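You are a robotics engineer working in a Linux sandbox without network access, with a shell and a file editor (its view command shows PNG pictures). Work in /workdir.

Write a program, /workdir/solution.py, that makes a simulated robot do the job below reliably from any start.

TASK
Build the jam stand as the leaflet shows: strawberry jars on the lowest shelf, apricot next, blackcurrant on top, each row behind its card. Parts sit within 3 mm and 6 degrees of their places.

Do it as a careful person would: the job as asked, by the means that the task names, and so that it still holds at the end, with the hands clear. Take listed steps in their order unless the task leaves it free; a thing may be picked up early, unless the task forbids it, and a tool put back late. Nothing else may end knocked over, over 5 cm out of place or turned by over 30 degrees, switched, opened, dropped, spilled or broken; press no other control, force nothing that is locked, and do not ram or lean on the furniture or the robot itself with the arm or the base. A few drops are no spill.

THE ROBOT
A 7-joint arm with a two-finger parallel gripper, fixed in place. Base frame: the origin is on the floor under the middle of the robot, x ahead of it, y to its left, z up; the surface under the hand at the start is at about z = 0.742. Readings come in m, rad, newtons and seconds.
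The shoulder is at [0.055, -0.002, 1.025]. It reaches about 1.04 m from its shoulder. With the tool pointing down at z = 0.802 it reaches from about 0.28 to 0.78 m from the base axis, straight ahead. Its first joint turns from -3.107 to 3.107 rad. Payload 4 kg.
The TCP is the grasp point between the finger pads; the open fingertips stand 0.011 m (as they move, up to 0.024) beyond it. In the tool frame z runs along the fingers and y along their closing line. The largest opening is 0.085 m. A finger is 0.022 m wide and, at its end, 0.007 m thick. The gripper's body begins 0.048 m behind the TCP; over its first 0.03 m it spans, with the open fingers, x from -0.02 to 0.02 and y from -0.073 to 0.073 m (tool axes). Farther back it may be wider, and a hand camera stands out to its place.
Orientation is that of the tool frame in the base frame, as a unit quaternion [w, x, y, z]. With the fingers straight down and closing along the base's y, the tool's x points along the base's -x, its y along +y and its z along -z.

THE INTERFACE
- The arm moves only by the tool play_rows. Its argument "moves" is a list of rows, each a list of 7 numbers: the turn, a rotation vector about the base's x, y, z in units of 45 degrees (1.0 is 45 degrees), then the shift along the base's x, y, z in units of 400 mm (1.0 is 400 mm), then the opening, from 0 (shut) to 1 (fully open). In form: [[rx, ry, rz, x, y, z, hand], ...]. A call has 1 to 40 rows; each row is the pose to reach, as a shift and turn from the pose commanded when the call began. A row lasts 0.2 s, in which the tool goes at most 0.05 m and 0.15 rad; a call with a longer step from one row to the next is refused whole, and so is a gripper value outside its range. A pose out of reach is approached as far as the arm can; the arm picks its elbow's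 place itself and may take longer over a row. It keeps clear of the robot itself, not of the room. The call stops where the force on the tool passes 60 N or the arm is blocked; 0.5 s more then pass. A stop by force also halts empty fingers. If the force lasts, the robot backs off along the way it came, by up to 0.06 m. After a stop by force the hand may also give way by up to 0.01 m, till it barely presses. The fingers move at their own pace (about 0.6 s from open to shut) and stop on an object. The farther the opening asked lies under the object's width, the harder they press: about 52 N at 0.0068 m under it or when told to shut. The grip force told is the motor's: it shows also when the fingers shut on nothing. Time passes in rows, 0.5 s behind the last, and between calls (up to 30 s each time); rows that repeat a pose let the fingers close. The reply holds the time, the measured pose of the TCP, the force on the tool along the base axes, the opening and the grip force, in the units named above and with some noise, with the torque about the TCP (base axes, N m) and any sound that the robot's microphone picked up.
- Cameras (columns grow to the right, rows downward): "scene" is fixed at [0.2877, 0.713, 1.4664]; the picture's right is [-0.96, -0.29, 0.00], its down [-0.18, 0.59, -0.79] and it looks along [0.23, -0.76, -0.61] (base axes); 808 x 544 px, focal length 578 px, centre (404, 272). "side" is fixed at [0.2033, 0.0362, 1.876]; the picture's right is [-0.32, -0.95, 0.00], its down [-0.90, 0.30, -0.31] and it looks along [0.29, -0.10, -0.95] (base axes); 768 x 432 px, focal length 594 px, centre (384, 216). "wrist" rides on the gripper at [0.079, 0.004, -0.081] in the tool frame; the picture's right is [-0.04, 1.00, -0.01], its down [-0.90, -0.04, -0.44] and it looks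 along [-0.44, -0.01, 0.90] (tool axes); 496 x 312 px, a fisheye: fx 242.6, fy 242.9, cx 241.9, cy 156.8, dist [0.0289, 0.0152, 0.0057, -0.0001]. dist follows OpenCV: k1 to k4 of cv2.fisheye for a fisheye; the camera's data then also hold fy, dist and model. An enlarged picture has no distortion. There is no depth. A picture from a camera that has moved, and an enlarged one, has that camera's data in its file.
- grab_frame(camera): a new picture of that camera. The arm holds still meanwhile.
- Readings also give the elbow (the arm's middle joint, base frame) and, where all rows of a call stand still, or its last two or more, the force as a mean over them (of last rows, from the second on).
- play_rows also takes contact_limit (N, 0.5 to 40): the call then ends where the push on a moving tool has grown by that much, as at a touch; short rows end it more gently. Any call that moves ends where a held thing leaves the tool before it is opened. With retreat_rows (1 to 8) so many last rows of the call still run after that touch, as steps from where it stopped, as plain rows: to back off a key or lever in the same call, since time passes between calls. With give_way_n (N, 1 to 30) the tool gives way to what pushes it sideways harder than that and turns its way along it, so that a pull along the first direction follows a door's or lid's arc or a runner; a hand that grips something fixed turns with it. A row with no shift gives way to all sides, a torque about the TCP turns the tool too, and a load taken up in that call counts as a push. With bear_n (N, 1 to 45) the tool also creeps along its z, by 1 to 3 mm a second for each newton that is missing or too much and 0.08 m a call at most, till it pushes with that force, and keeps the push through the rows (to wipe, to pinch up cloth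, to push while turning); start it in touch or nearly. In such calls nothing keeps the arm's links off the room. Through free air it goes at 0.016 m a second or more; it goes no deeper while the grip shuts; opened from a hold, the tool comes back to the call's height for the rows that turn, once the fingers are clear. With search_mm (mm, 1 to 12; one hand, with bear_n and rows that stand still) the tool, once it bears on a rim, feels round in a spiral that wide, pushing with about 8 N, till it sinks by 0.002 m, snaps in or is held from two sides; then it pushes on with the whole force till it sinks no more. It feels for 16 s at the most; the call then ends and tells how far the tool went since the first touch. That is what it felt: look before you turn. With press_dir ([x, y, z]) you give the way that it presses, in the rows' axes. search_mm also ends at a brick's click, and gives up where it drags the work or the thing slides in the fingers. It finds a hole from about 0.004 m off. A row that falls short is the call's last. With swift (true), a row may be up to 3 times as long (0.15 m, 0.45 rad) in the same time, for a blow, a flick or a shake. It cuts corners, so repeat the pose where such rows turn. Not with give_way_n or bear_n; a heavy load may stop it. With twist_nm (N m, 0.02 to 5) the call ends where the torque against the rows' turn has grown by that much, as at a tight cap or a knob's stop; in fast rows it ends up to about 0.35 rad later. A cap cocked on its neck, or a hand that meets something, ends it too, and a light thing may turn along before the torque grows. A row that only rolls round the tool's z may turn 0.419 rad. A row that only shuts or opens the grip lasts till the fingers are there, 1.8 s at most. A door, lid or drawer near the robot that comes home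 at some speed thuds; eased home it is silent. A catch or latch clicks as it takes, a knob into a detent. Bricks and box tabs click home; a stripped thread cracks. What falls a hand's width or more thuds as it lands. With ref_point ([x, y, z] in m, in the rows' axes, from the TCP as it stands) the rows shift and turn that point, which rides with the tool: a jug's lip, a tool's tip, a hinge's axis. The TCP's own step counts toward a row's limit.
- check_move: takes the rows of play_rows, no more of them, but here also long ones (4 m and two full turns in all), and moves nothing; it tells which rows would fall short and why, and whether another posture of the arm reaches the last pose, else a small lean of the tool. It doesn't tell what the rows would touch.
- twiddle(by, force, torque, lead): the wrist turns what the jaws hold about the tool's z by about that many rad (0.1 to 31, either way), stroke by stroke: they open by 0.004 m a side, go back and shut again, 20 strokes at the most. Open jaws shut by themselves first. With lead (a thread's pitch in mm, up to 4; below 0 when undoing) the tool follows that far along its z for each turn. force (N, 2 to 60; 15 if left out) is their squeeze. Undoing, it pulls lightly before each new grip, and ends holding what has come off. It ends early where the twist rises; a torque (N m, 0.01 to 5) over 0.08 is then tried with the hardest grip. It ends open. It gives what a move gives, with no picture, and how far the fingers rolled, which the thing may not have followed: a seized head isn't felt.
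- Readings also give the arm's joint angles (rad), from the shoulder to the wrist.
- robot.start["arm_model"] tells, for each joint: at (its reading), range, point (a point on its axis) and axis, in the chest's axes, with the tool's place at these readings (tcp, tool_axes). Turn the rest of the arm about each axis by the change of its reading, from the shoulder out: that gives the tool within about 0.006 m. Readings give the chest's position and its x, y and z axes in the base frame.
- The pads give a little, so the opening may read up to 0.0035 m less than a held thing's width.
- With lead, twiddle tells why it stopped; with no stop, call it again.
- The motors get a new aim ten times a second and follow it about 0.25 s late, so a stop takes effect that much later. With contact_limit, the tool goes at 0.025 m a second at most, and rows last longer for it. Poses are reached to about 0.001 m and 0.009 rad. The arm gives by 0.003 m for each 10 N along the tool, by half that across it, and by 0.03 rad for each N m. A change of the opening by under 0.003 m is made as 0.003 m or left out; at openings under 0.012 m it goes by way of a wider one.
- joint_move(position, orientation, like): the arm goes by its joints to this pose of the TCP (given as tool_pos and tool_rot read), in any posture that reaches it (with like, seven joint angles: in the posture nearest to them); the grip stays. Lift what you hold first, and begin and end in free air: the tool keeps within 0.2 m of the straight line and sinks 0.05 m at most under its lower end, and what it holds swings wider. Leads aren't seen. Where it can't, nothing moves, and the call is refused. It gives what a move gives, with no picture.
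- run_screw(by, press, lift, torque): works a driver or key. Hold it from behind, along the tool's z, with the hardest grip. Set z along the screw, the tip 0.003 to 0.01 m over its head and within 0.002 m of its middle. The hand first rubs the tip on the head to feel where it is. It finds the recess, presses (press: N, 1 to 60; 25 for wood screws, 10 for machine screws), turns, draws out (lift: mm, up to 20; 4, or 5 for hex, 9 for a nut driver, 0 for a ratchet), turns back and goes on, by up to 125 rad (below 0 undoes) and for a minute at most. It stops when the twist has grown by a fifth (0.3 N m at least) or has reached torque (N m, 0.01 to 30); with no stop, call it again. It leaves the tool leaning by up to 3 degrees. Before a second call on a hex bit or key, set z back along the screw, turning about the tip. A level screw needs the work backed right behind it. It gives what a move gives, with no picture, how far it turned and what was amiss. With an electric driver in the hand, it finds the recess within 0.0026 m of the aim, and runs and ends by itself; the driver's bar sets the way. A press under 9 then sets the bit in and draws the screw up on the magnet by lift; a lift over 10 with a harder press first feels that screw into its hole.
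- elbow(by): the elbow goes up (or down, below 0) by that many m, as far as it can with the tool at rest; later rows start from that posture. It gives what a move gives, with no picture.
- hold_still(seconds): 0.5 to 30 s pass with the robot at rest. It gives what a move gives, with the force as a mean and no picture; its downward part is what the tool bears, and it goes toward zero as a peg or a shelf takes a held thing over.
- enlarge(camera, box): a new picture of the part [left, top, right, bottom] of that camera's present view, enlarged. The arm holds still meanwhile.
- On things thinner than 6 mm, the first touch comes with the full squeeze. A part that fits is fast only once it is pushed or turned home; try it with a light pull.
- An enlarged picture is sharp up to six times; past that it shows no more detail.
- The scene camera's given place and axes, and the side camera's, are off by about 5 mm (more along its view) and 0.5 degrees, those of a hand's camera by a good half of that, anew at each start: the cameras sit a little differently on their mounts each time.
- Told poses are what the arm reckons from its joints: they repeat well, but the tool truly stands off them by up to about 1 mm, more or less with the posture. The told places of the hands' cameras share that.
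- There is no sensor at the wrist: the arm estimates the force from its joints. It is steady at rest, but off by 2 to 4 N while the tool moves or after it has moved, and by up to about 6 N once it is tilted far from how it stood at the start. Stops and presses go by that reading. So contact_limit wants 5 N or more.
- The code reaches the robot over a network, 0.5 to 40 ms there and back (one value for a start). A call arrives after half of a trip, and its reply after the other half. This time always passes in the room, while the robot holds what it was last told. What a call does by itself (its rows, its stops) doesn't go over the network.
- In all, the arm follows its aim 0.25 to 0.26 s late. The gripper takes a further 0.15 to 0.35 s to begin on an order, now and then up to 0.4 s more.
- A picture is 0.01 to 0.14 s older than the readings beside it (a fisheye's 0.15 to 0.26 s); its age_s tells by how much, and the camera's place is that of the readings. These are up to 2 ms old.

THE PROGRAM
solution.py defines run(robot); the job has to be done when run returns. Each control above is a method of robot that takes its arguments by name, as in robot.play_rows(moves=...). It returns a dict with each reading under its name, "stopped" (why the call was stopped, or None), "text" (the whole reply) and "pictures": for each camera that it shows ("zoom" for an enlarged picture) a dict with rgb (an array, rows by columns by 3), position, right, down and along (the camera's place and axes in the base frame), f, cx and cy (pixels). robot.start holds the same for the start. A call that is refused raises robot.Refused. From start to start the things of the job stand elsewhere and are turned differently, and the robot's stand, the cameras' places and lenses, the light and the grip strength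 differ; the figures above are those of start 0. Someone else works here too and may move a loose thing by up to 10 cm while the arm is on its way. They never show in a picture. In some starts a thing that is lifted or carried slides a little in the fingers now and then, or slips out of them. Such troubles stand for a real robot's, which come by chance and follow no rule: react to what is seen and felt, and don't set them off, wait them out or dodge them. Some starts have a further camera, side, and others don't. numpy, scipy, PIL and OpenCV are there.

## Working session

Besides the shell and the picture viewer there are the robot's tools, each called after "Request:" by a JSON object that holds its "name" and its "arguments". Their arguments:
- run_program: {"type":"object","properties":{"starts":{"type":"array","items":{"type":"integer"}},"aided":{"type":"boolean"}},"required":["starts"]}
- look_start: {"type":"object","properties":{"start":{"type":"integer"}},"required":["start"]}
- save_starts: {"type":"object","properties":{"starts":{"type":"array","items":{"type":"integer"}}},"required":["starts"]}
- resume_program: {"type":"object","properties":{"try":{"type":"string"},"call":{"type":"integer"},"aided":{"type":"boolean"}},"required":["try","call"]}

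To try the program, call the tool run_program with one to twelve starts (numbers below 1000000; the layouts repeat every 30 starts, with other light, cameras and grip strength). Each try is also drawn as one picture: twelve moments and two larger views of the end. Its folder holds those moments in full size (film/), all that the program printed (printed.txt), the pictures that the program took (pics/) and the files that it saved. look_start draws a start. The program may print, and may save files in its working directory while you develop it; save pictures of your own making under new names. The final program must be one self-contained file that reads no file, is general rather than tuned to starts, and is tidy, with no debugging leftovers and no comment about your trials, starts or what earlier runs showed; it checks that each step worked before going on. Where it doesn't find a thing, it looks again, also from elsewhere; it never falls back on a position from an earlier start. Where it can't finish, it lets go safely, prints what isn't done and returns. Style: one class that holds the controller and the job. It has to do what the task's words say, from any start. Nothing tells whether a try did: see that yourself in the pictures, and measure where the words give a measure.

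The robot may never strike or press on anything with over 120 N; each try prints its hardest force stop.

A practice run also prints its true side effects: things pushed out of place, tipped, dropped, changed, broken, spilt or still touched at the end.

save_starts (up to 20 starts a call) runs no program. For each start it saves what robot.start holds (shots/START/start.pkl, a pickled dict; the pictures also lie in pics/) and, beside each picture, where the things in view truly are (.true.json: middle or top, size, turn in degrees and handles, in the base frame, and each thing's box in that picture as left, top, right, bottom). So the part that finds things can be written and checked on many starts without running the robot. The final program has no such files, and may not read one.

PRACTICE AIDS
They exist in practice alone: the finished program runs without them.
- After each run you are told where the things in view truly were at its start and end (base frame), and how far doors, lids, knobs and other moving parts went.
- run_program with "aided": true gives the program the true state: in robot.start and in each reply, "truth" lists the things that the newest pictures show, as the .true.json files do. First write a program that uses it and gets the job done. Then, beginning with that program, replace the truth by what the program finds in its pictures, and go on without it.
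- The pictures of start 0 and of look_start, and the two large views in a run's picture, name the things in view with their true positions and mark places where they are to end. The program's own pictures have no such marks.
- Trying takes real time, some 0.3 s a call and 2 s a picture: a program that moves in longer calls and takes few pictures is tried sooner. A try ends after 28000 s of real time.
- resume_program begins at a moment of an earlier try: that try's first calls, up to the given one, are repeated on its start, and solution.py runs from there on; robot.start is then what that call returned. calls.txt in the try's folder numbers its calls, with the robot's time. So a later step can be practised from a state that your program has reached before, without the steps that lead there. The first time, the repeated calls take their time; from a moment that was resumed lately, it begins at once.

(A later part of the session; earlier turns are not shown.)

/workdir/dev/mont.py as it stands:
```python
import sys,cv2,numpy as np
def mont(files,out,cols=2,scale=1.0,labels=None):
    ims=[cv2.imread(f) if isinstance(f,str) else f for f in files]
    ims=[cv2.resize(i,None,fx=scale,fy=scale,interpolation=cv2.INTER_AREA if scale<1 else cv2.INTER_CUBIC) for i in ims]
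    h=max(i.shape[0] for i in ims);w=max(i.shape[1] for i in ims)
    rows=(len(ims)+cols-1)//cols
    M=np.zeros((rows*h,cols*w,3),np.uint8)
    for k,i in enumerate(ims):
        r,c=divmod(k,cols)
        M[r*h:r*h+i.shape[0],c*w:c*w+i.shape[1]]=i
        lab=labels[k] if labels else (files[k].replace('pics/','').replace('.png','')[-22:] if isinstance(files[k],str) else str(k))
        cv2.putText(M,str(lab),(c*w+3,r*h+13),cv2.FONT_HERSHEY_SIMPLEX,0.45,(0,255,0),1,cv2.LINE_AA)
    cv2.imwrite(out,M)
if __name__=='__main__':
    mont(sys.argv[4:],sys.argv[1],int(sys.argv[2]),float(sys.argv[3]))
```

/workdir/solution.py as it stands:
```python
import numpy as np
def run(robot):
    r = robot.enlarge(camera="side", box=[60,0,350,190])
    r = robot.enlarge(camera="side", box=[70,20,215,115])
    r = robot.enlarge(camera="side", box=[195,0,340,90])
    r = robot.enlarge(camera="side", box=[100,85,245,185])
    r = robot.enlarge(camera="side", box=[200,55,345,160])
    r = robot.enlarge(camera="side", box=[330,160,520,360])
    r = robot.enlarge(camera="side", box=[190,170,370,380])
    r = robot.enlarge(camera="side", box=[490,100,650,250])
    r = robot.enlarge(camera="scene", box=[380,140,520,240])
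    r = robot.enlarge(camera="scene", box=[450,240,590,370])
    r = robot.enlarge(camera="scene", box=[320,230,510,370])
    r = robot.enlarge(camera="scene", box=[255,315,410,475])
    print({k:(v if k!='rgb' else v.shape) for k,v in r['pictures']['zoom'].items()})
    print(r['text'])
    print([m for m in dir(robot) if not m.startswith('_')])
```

View /workdir/dev/a.png

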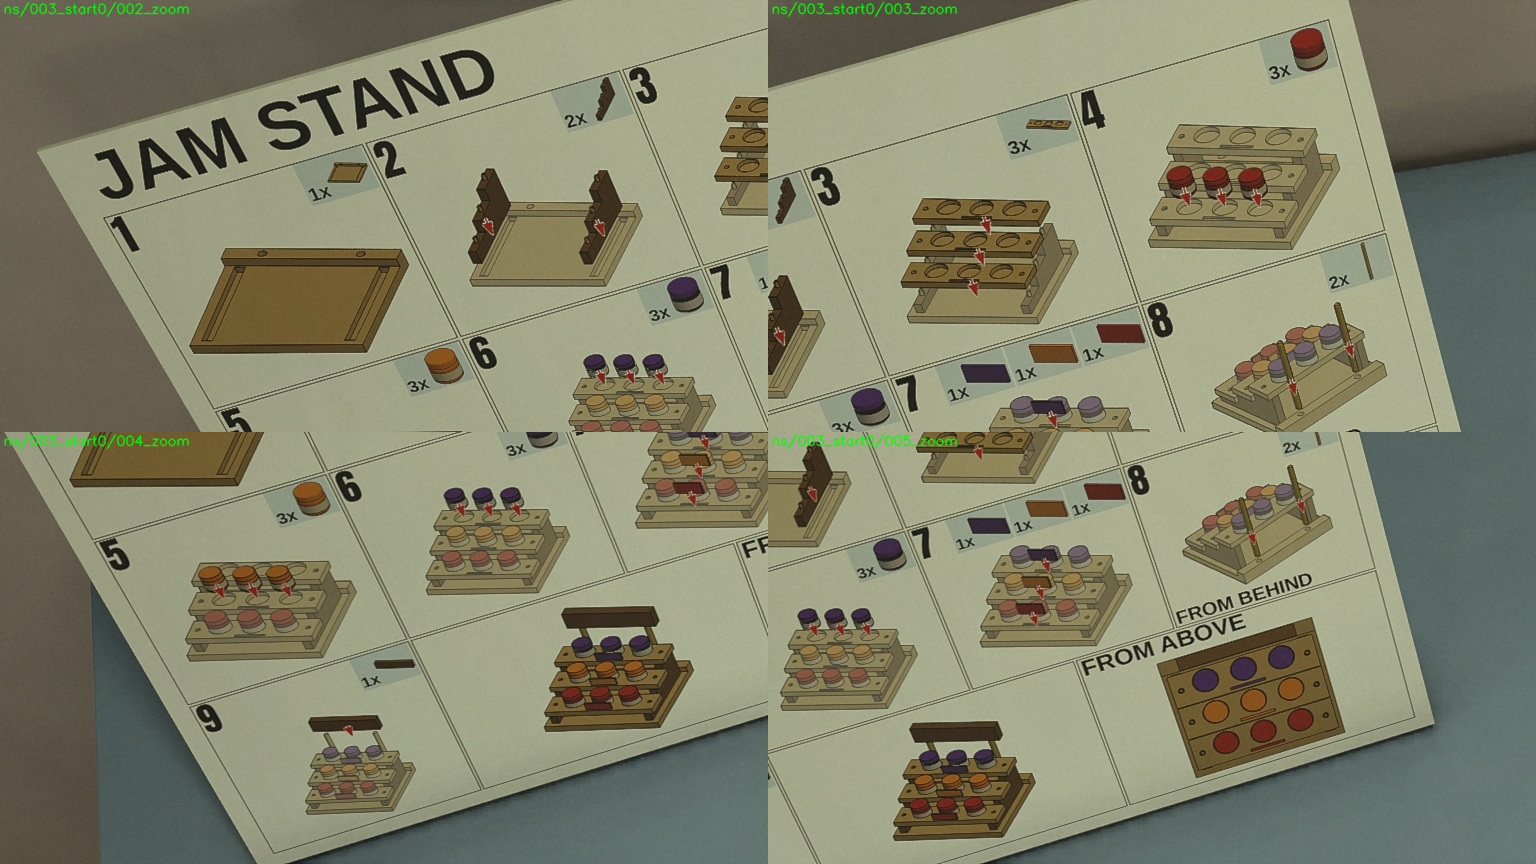

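View /workdir/dev/b.png

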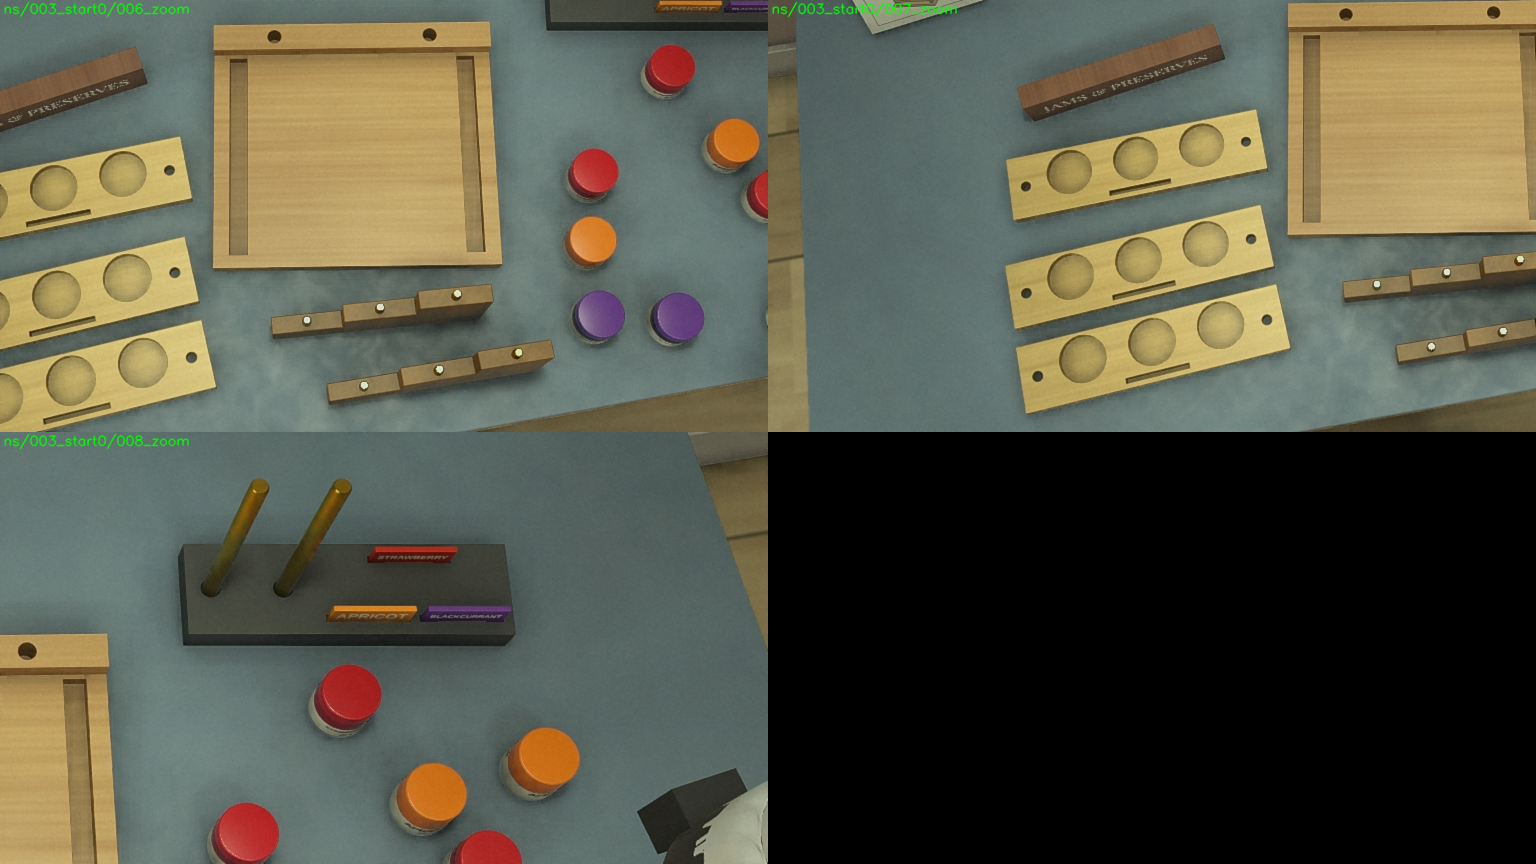

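View /workdir/dev/c.png

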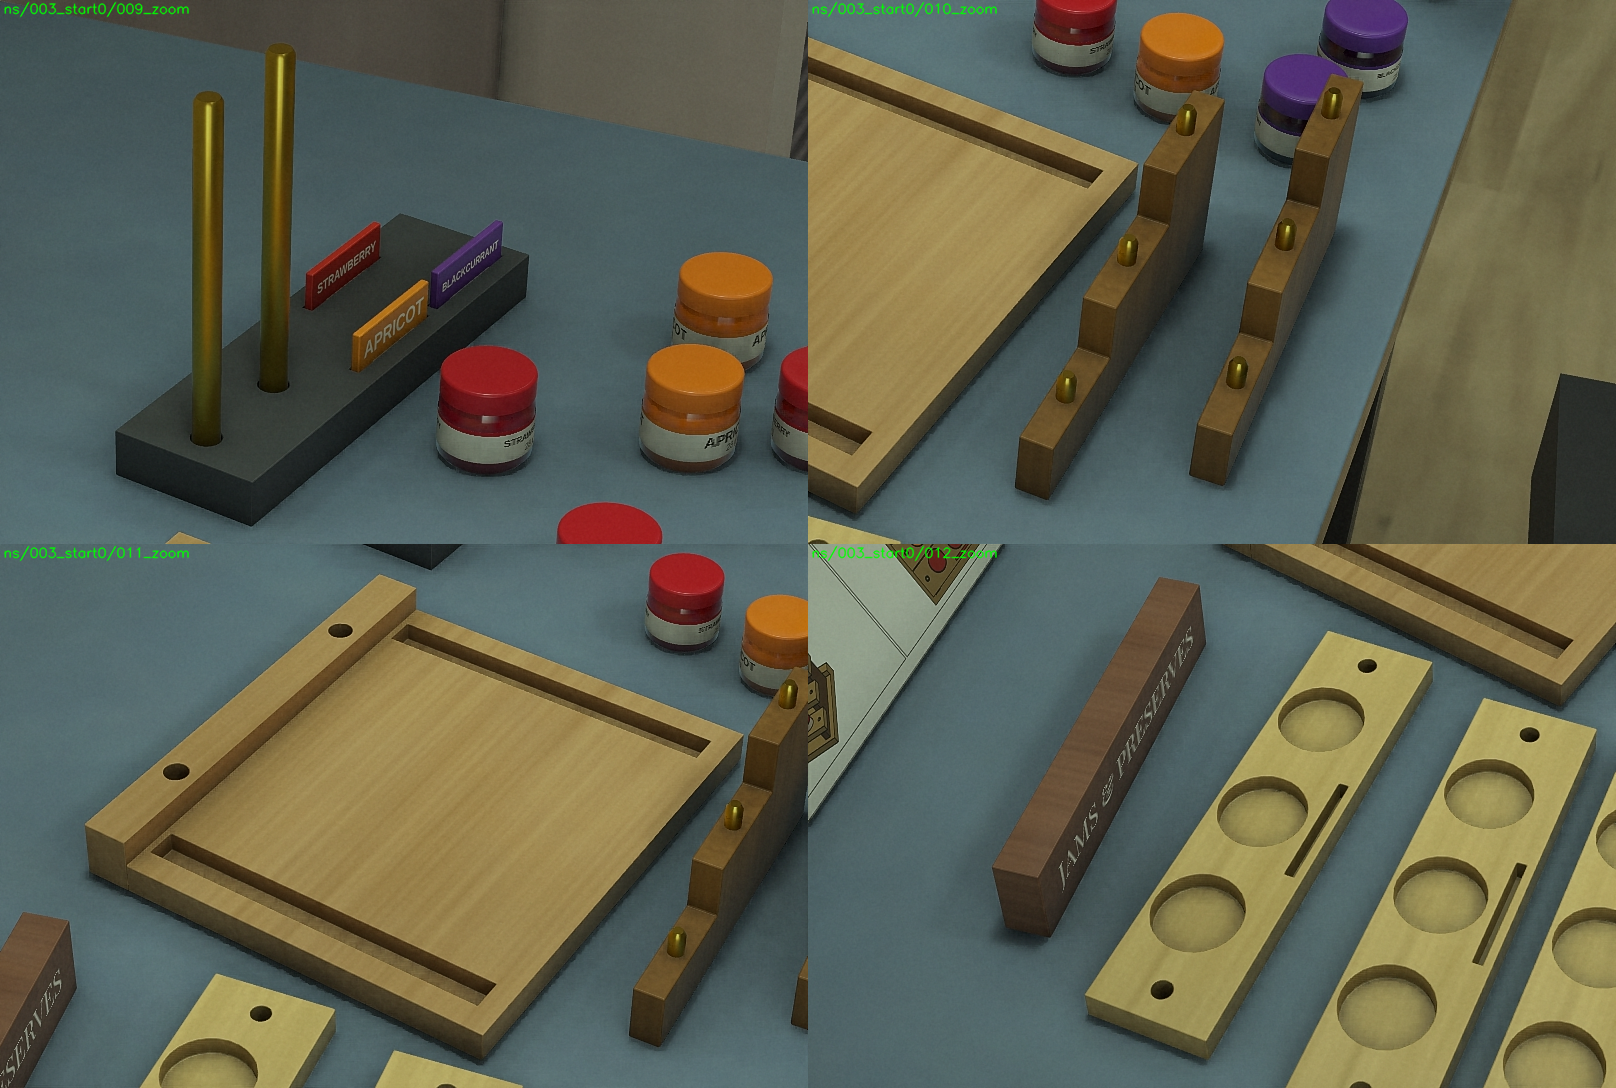

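```bash
cd /workdir && python3 dev/mont.py dev/a.png 3 0.7 $(for i in $(seq 1 15); do echo shots/$i/pics/000_side.png; done); python3 dev/mont.py dev/b.png 3 0.7 $(for i in $(seq 16 29); do echo shots/$i/pics/000_side.png; done)
python3 - <<'EOF'
import json
for s in range(30):
    T={}
    for c in ['scene','side','wrist']:
        for t in json.load(open(f'/workdir/shots/{s}/pics/000_{c}.true.json'))['things']:
            T[(t['name'],tuple(t['centre']))]=t
    sz={}
    for t in T.values(): sz.setdefault(t['name'],[]).append(t)
    b=sz['jam stand base'][0]
    print(s,len(T),b['centre'],b['yaw'],b['foot_top_z'][0],' '.join(f"{k.split()[0][:4]}{len(v)}:{'x'.join(str(int(round(a*1000))) for a in v[0]['size'])}" for k,v in sz.items()))
EOF
```

```text
0 16 [0.506, -0.114, 0.758] -107.0 0.742 jam1:254x224x33 step2:15x183x100 sign2:12x12x173 jar3:240x59x14 flav2:57x4x28 stra3:41x41x41 apri3:41x41x41
1 16 [0.563, 0.038, 0.765] -85.0 0.748 jam1:263x231x34 step2:16x189x104 sign2:13x13x179 jar3:248x61x15 flav2:59x4x29 stra3:42x42x42 apri3:42x42x42
2 16 [0.502, -0.14, 0.754] 159.0 0.737 jam1:263x232x34 step2:16x190x104 sign2:13x13x179 jar3:249x62x15 flav2:59x4x29 stra3:42x42x42 apri3:42x42x42
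3 16 [0.497, 0.185, 0.756] -57.0 0.739 jam1:268x236x34 step2:16x193x106 sign2:13x13x182 jar3:253x63x15 flav2:60x4x30 stra3:43x43x43 apri3:43x43x43
4 16 [0.52, 0.514, 0.752] -104.0 0.735 jam1:269x237x34 step2:16x194x106 sign2:13x13x183 jar3:254x63x15 flav2:60x4x30 stra3:43x43x43 apri3:43x43x43
5 16 [0.376, 0.415, 0.758] 78.0 0.742 jam1:243x214x31 step2:15x175x96 sign2:12x12x165 jar3:229x57x14 flav2:54x4x27 stra3:39x39x39 apri3:39x39x39
6 16 [0.423, 0.58, 0.759] 78.0 0.743 jam1:240x211x31 step2:14x173x95 sign2:12x12x163 jar3:226x56x13 flav2:54x4x27 stra3:38x38x38 apri3:38x38x38
7 16 [0.52, 0.025, 0.76] -78.0 0.745 jam1:234x206x30 step2:14x169x92 sign2:11x11x159 jar3:221x55x13 flav2:52x4x26 stra3:37x37x37 apri3:37x37x37
8 16 [0.587, -0.182, 0.746] -4.0 0.73 jam1:249x219x32 step2:15x179x98 sign2:12x12x170 jar3:235x58x14 flav2:56x4x28 stra3:40x40x40 apri3:40x40x40
9 16 [0.375, 0.468, 0.753] -33.0 0.736 jam1:254x224x33 step2:15x183x100 sign2:12x12x173 jar3:240x59x14 flav2:57x4x28 stra3:41x41x41 apri3:41x41x41
10 16 [0.636, 0.057, 0.757] -166.0 0.74 jam1:261x230x33 step2:16x188x103 sign2:13x13x178 jar3:246x61x15 flav2:58x4x29 stra3:42x42x42 apri3:42x42x42
11 16 [0.501, -0.119, 0.76] -88.0 0.742 jam1:271x238x35 step2:16x195x107 sign2:13x13x184 jar3:256x63x15 flav2:61x4x30 stra3:43x43x43 apri3:43x43x43
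12 16 [0.366, 0.396, 0.748] 47.0 0.731 jam1:268x236x34 step2:16x193x106 sign2:13x13x182 jar3:253x63x15 flav2:60x4x30 stra3:43x43x43 apri3:43x43x43
13 16 [0.535, -0.073, 0.751] 82.0 0.736 jam1:235x206x30 step2:14x169x92 sign2:11x11x160 jar3:221x55x13 flav2:53x4x26 stra3:38x38x38 apri3:38x38x38
14 16 [0.403, 0.504, 0.755] 69.0 0.74 jam1:237x208x30 step2:14x171x93 sign2:11x11x161 jar3:224x55x13 flav2:53x4x27 stra3:38x38x38 apri3:38x38x38
15 16 [0.476, 0.285, 0.759] -51.0 0.742 jam1:260x229x33 step2:16x187x102 sign2:12x12x177 jar3:246x61x15 flav2:58x4x29 stra3:42x42x42 apri3:42x42x42
16 16 [0.402, 0.462, 0.765] -62.0 0.749 jam1:246x216x31 step2:15x177x97 sign2:12x12x167 jar3:232x57x14 flav2:55x4x27 stra3:39x39x39 apri3:39x39x39
17 16 [0.547, -0.008, 0.755] -85.0 0.738 jam1:267x235x34 step2:16x192x105 sign2:13x13x181 jar3:252x62x15 flav2:60x4x30 stra3:43x43x43 apri3:43x43x43
18 16 [0.535, -0.011, 0.763] -89.0 0.748 jam1:244x214x31 step2:15x175x96 sign2:12x12x166 jar3:230x57x14 flav2:55x4x27 stra3:39x39x39 apri3:39x39x39
19 16 [0.453, 0.485, 0.754] -140.0 0.739 jam1:239x211x31 step2:14x172x94 sign2:11x11x163 jar3:226x56x13 flav2:54x4x27 stra3:38x38x38 apri3:38x38x38
20 16 [0.477, 0.382, 0.763] -142.0 0.747 jam1:250x220x32 step2:15x180x98 sign2:12x12x170 jar3:236x58x14 flav2:56x4x28 stra3:40x40x40 apri3:40x40x40
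21 16 [0.434, 0.612, 0.758] 57.0 0.744 jam1:234x206x30 step2:14x169x92 sign2:11x11x159 jar3:221x55x13 flav2:52x4x26 stra3:37x37x37 apri3:37x37x37
22 16 [0.52, 0.026, 0.763] -66.0 0.748 jam1:237x208x30 step2:14x170x93 sign2:11x11x161 jar3:223x55x13 flav2:53x4x27 stra3:38x38x38 apri3:38x38x38
23 16 [0.38, 0.389, 0.759] -38.0 0.742 jam1:270x238x35 step2:16x194x106 sign2:13x13x184 jar3:255x63x15 flav2:60x4x30 stra3:43x43x43 apri3:43x43x43
24 16 [0.552, 0.056, 0.756] -69.0 0.739 jam1:256x225x33 step2:15x184x101 sign2:12x12x174 jar3:242x60x14 flav2:57x4x29 stra3:41x41x41 apri3:41x41x41
25 16 [0.478, 0.306, 0.762] -52.0 0.745 jam1:266x234x34 step2:16x191x105 sign2:13x13x181 jar3:251x62x15 flav2:60x4x30 stra3:43x43x43 apri3:43x43x43
26 16 [0.57, 0.502, 0.751] -143.0 0.735 jam1:248x219x32 step2:15x179x98 sign2:12x12x169 jar3:234x58x14 flav2:56x4x28 stra3:40x40x40 apri3:40x40x40
27 16 [0.464, 0.323, 0.753] 148.0 0.737 jam1:248x218x32 step2:15x179x98 sign2:12x12x169 jar3:234x58x14 flav2:56x4x28 stra3:40x40x40 apri3:40x40x40
28 16 [0.513, 0.035, 0.75] -90.0 0.735 jam1:239x210x31 step2:14x172x94 sign2:11x11x162 jar3:225x56x13 flav2:54x4x27 stra3:38x38x38 apri3:38x38x38
29 16 [0.396, 0.422, 0.752] -32.0 0.736 jam1:257x226x33 step2:15x185x101 sign2:12x12x175 jar3:243x60x14 flav2:58x4x29 stra3:41x41x41 apri3:41x41x41
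```

View /workdir/dev/a.png

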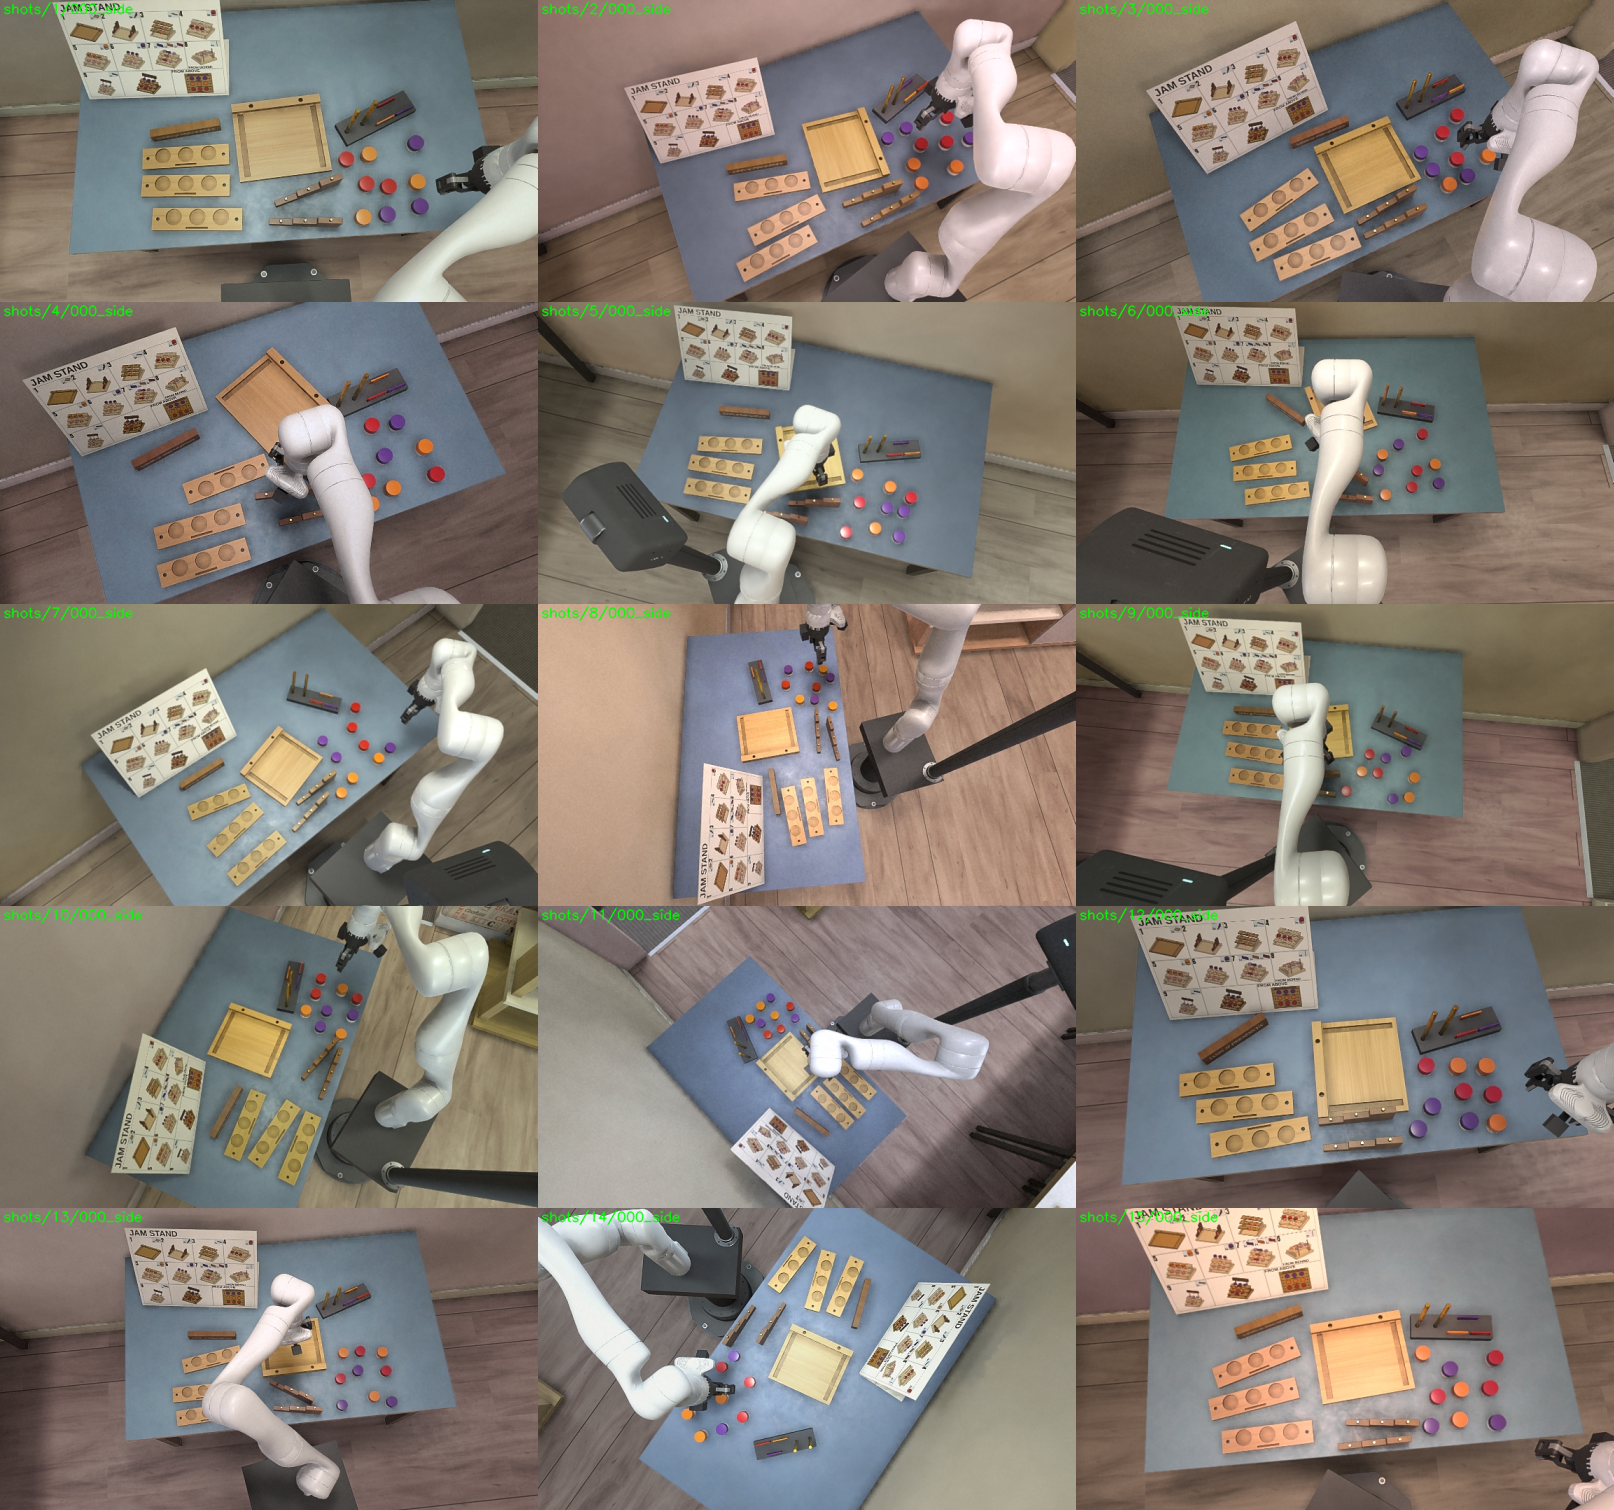

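View /workdir/dev/b.png

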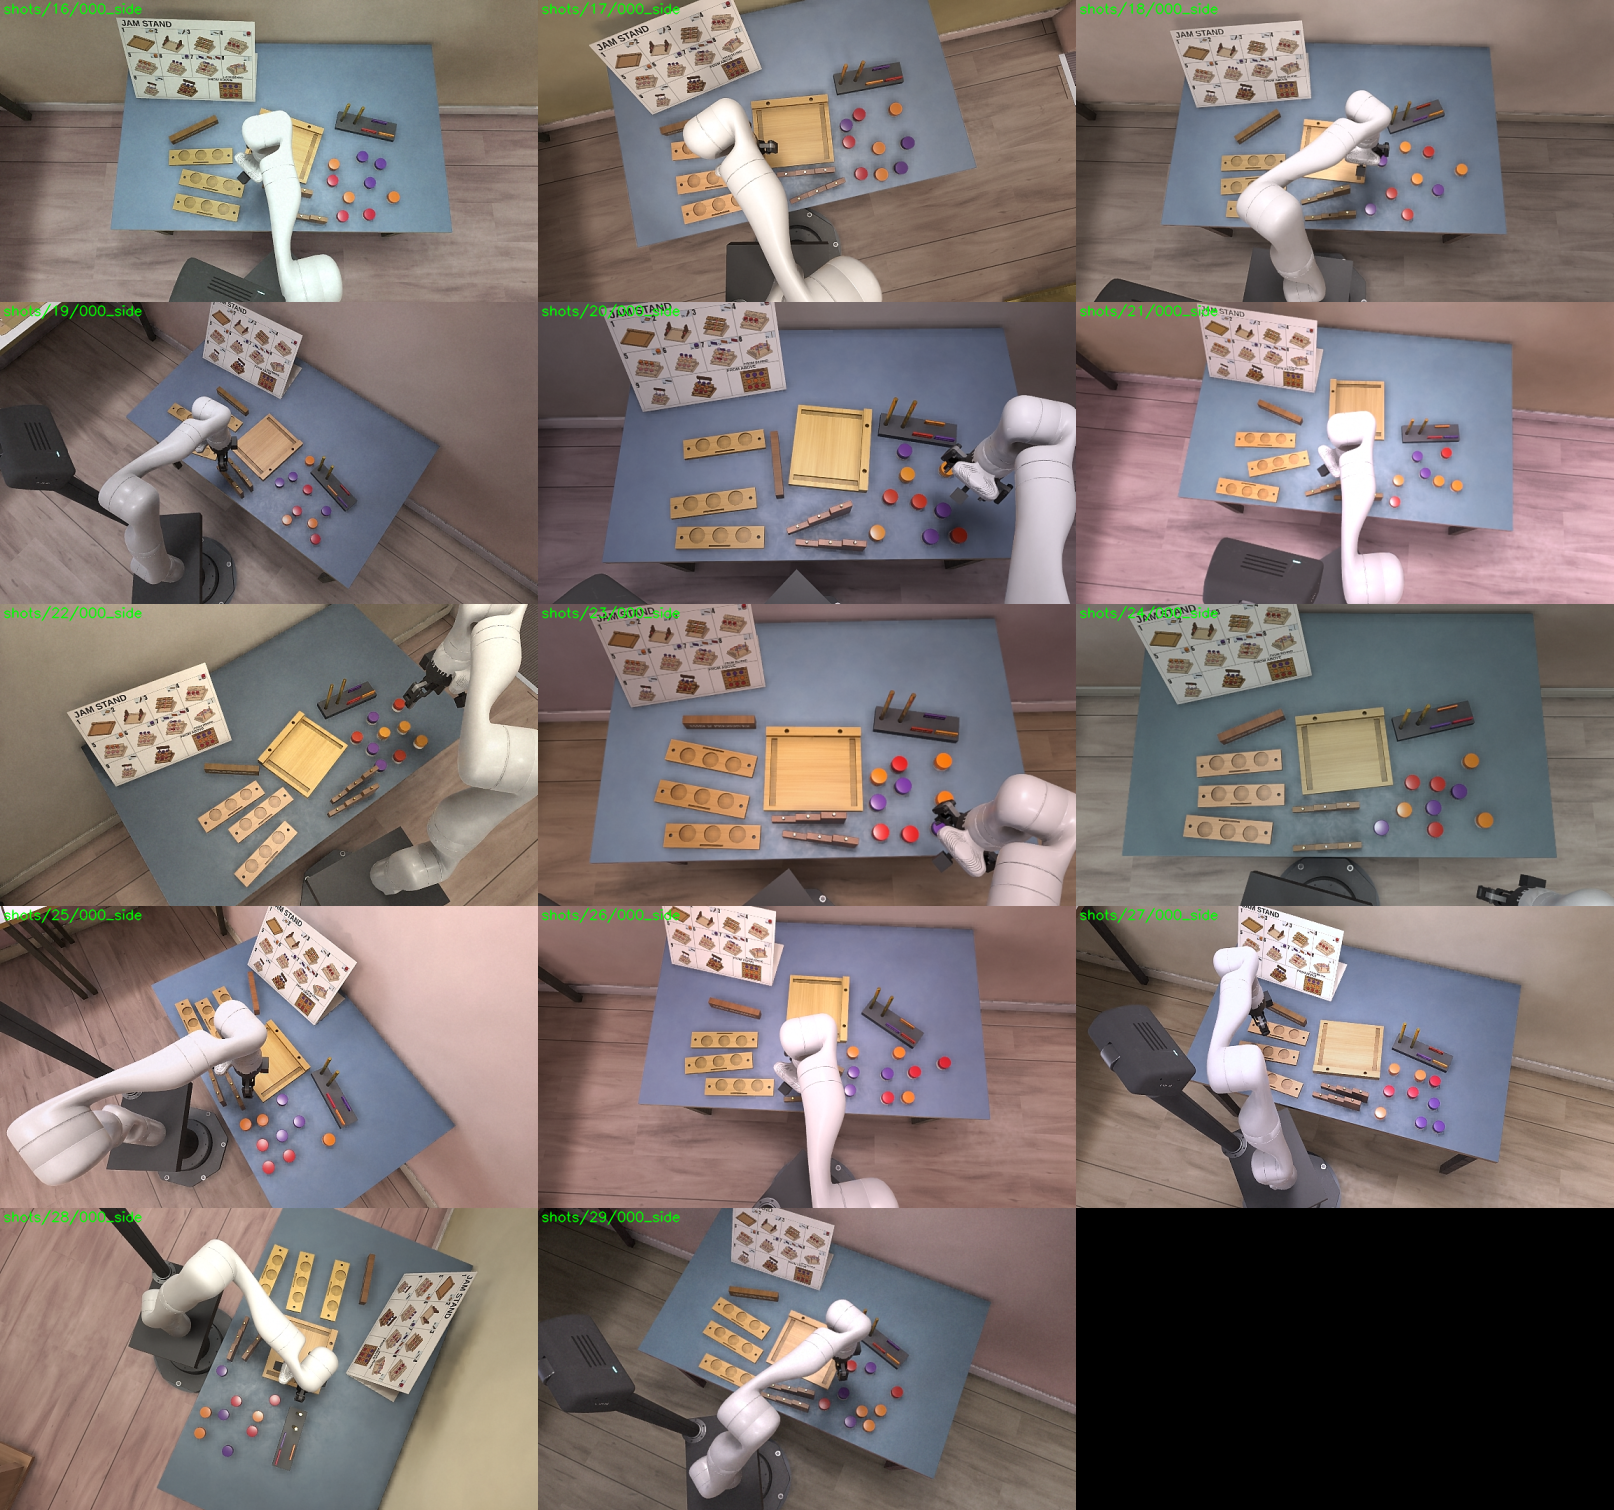

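```bash
cd /workdir && python3 dev/mont.py dev/a.png 5 0.4 $(for i in $(seq 0 29); do echo shots/$i/pics/000_scene.png; done); python3 dev/mont.py dev/b.png 5 0.65 $(for i in $(seq 0 29); do echo shots/$i/pics/000_wrist.png; done)
python3 - <<'EOF'
import json,numpy as np
R={}
for s in range(30):
    for t in json.load(open(f'/workdir/shots/{s}/pics/000_side.true.json'))['things']:
        c=t['centre']
        R.setdefault(t['name'],[]).append((np.hypot(c[0]-0.06,c[1]),np.degrees(np.arctan2(c[1],c[0]-.06)),t['tilt']))
for k,v in R.items():
    v=np.array(v);print(k,v.min(0).round(3),v.max(0).round(3))
EOF
```

```text
jam stand base [  0.454 -19.052   0.   ] [ 0.717 58.57   0.   ]
stepped side [  0.217 -31.417   0.   ] [ 0.508 72.917  0.   ]
sign post [  0.535 -39.817   0.   ] [ 0.791 44.658  0.   ]
jar shelf [ 0.283 15.851  0.   ] [  0.701 102.312   0.   ]
flavour card [  0.592 -48.598   0.   ] [ 0.764 36.118  0.   ]
strawberry jam jar [  0.324 -60.577   0.   ] [ 0.667 56.84   0.   ]
apricot jam jar [  0.245 -67.225   0.   ] [ 0.695 40.687  0.   ]
```

View /workdir/dev/a.png

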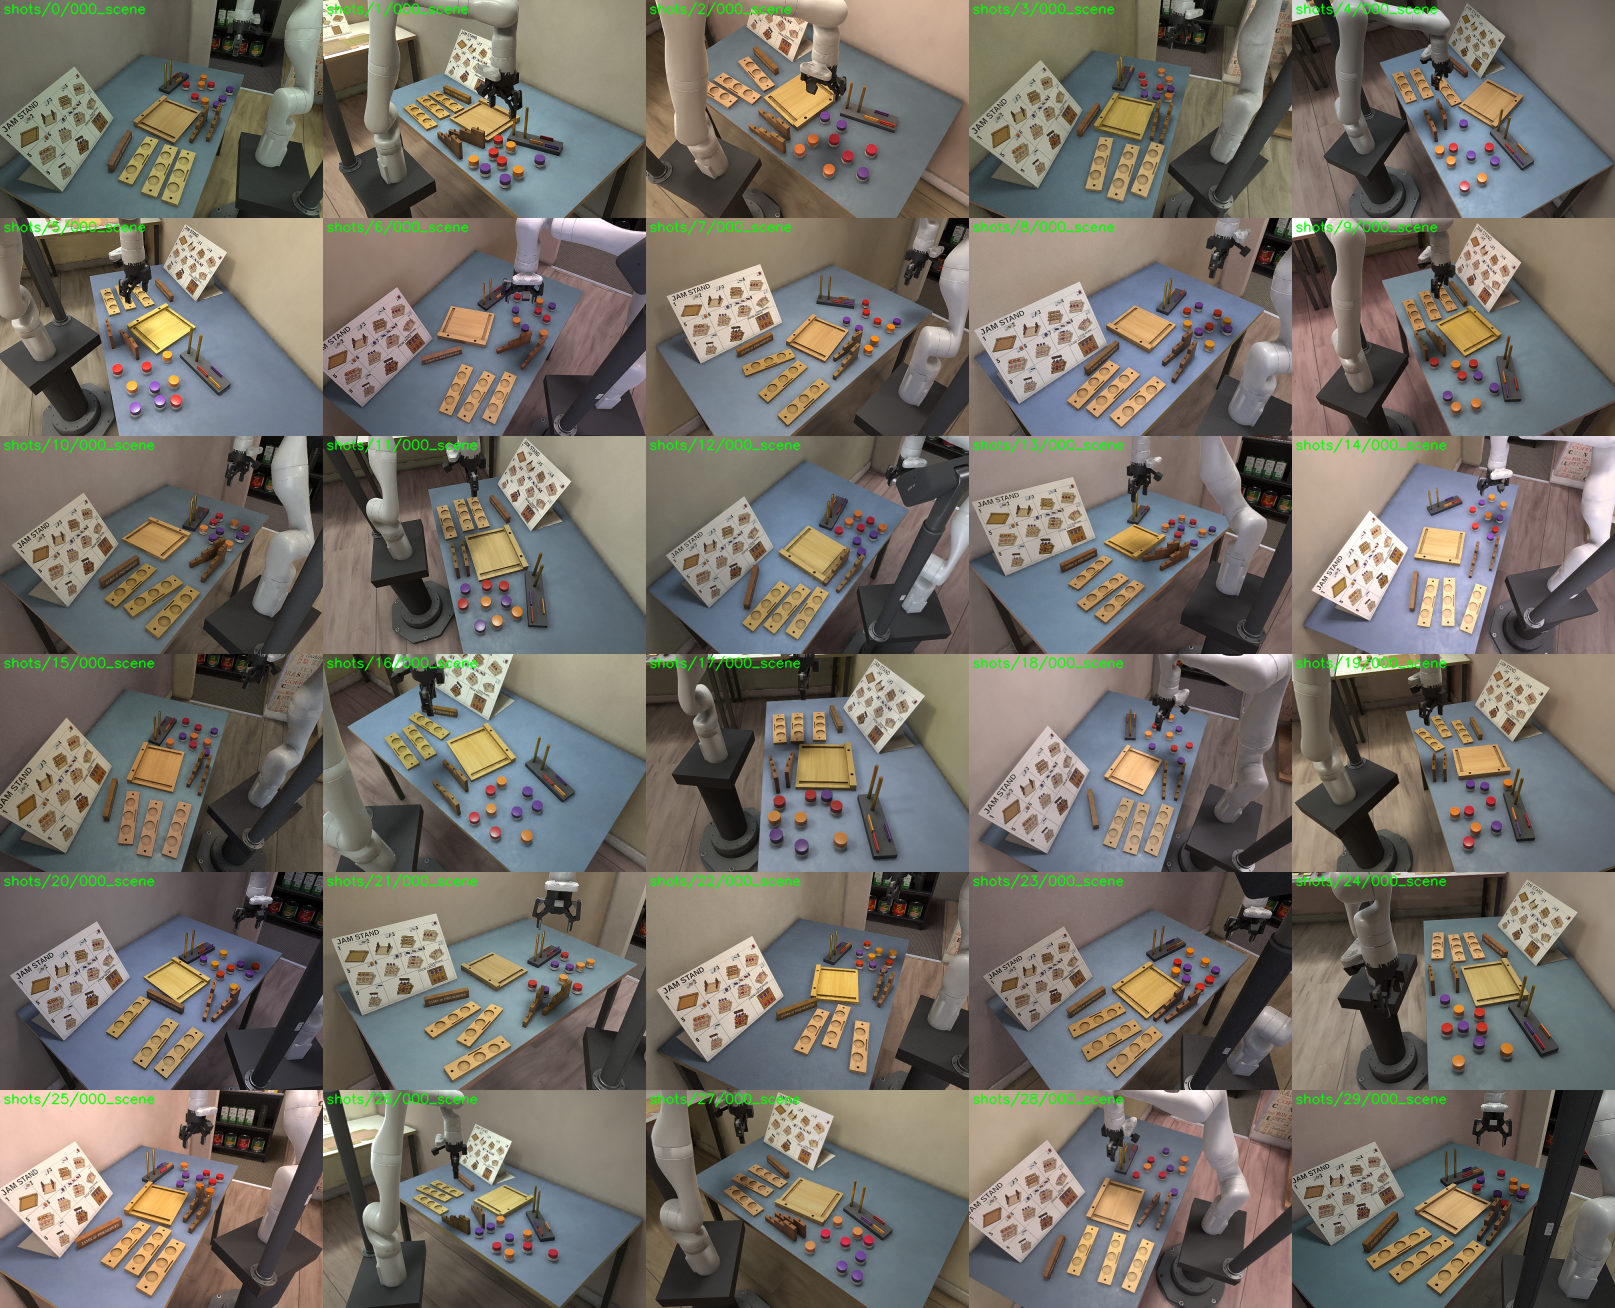

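View /workdir/dev/b.png

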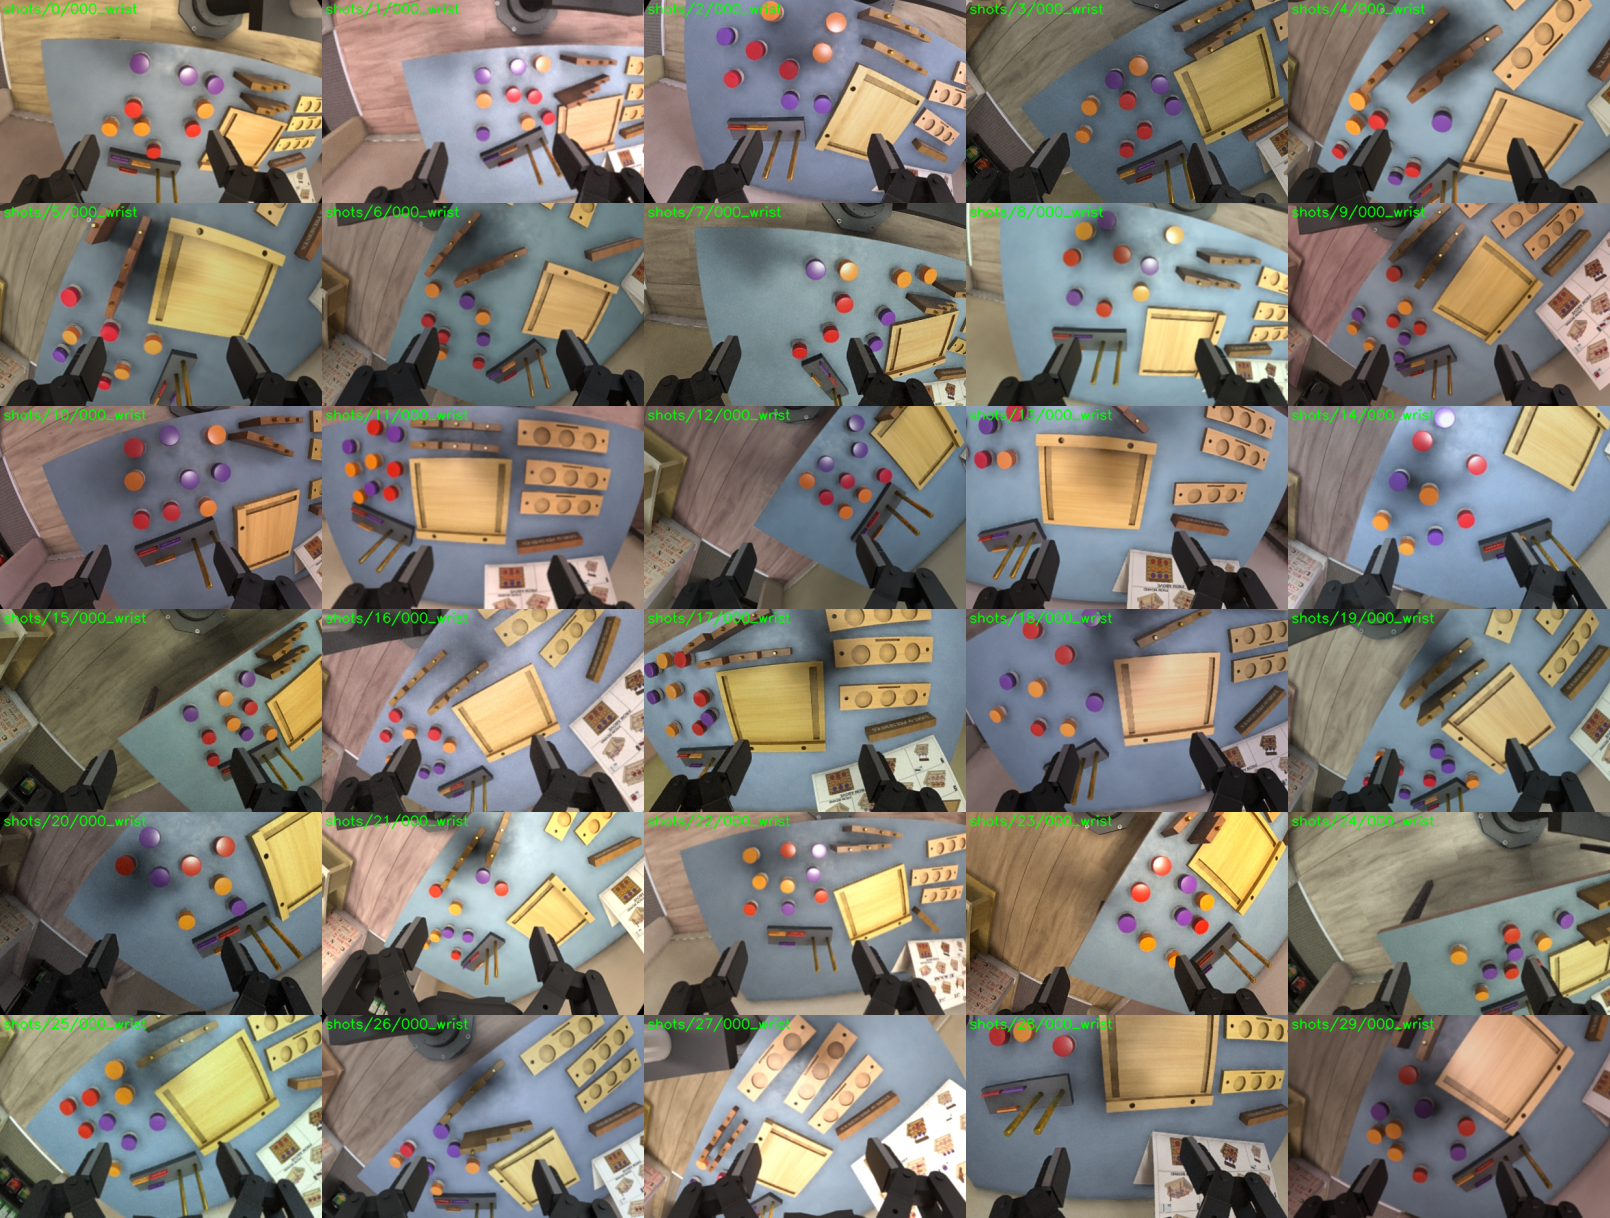

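```bash
cd /workdir && cat > dev/explore_base.py <<'EOF'
import numpy as np, pickle, time
from scipy.spatial.transform import Rotation as Rot
DOWN = np.diag([-1.,1,-1])
def Rz(a): return Rot.from_rotvec([0,0,a]).as_matrix()
def Ry(a): return Rot.from_rotvec([0,a,0]).as_matrix()
def Rx(a): return Rot.from_rotvec([a,0,0]).as_matrix()
def qR(q): return Rot.from_quat([q[1],q[2],q[3],q[0]]).as_matrix()
class X:
    def __init__(s,robot):
        s.r=robot; s.p=np.array(robot.start['tool_pos']); s.R=qR(robot.start['tool_rot']); s.g=1.0; s.log=[]; s.last=robot.start
        s.yaw=0.0; s.pitch=0.0
        az=np.arctan2(s.p[1],s.p[0]-.06)
        s.roll=robot.start['joint angles'][6]
    def go(s,p,roll,pitch=0.0,g=None,hold=1,**kw):
        """roll: joint 7 like angle (0 = camera outward)"""
        p=np.array(p,float)
        if g is not None: s.g=g
        a0=np.arctan2(s.p[1],s.p[0]-.06);a1=np.arctan2(p[1],p[0]-.06)
        r0=np.hypot(s.p[1],s.p[0]-.06);r1=np.hypot(p[1],p[0]-.06)
        n=int(max(np.linalg.norm([(a1-a0)*max(r0,r1),r1-r0,p[2]-s.p[2]])/0.045,np.hypot(a1+roll-a0-s.roll,pitch-s.pitch)/0.14))+1
        P=[]
        for i in range(1,n+1):
            t=i/n;a=a0+(a1-a0)*t;r=r0+(r1-r0)*t
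            P.append((np.array([.06+r*np.cos(a),r*np.sin(a),s.p[2]+(p[2]-s.p[2])*t]),Rz(a+s.roll+(roll-s.roll)*t+np.pi)@DOWN@Ry(s.pitch+(pitch-s.pitch)*t)))
        P+=[P[-1]]*hold
        while P:
            Q,P=P[:40],P[40:]
            rows=[[*map(float,Rot.from_matrix(R@s.R.T).as_rotvec()/(np.pi/4)),*map(float,(q-s.p)/.4),s.g] for q,R in Q]
            t0=time.time()
            s.last=s.r.play_rows(moves=rows,**kw)
            s.p,s.R=Q[-1]
            l=s.last
            print('go',len(rows),'rows real %.1f'%(time.time()-t0),'t',l['time'],'err',((np.array(l['tool_pos'])-s.p)*1000).round(1),np.degrees(Rot.from_matrix(qR(l['tool_rot'])@s.R.T).as_rotvec()).round(2),'F',l['contact_force'],l['stopped'],l['joint angles'],list(l['pictures']))
        s.roll=roll;s.pitch=pitch
    def goyaw(s,p,yaw,pitch=0.0,**kw):
        a=np.arctan2(p[1],p[0]-.06)
        s.go(p,(yaw-a)%(2*np.pi)-np.pi,pitch,**kw)
    def pic(s,tag,box=None,cam='wrist'):
        t0=time.time()
        r=s.r.grab_frame(camera=cam) if box is None else s.r.enlarge(camera=cam,box=box)
        r=dict(r);r['tag']=tag;r['prev']={k:v for k,v in s.last.items() if k!='pictures'}
        s.log.append(r)
        print('pic',tag,'real %.1f'%(time.time()-t0))
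        return r
    def save(s): pickle.dump(s.log,open('log.pkl','wb'))
EOF
cat dev/explore_base.py > solution.py; cat >> solution.py <<'EOF'
def run(robot):
    x=X(robot)
    print(robot.start['truth'][:2])
    x.go([0.33,-0.33,1.03],-2.0)
    print(x.last['text']); print(x.last.keys())
    r=x.pic('a'); print(r['text'], r.keys())
    b=np.array([0.506,-0.114])
    for roll in (-2.4,-0.8,0.8,2.4):
        x.go([*b,0.97],roll); x.pic('base')
    r=x.pic('basez',[100,0,396,230]); print(r['text'],{k:(v if k!='rgb' else v.shape) for k,v in r['pictures']['zoom'].items()})
    for roll in (2.4,0.8,-0.8,-2.4):
        x.go([0.34,-0.09,0.93],roll); x.pic('side')
    for roll in (-2.4,-0.8,0.8,2.4):
        x.go([0.45,0.178,0.89],roll); x.pic('shelf')
    for roll in (2.4,0.8,-0.8,-2.4):
        x.go([0.61,0.13,0.89],roll); x.pic('header')
    x.go([0.55,0.0,0.99],-2.4)
    for roll in (-2.4,-0.8,0.8,2.4):
        x.go([0.55,-0.44,0.97],roll); x.pic('rack'); x.pic('rackz',[120,40,376,240])
    r=robot.check_move(moves=[[0,0,0,0.5,0,0,1]]); print(r)
    r=robot.check_move(moves=[[0,0,0,0.0,0,0.1,1]]); print(r)
    r=robot.check_move(moves=[[0,0,2,0.0,0,0.1,1]]); print(r)
    x.save()
EOF
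```

```text
(no output)
```

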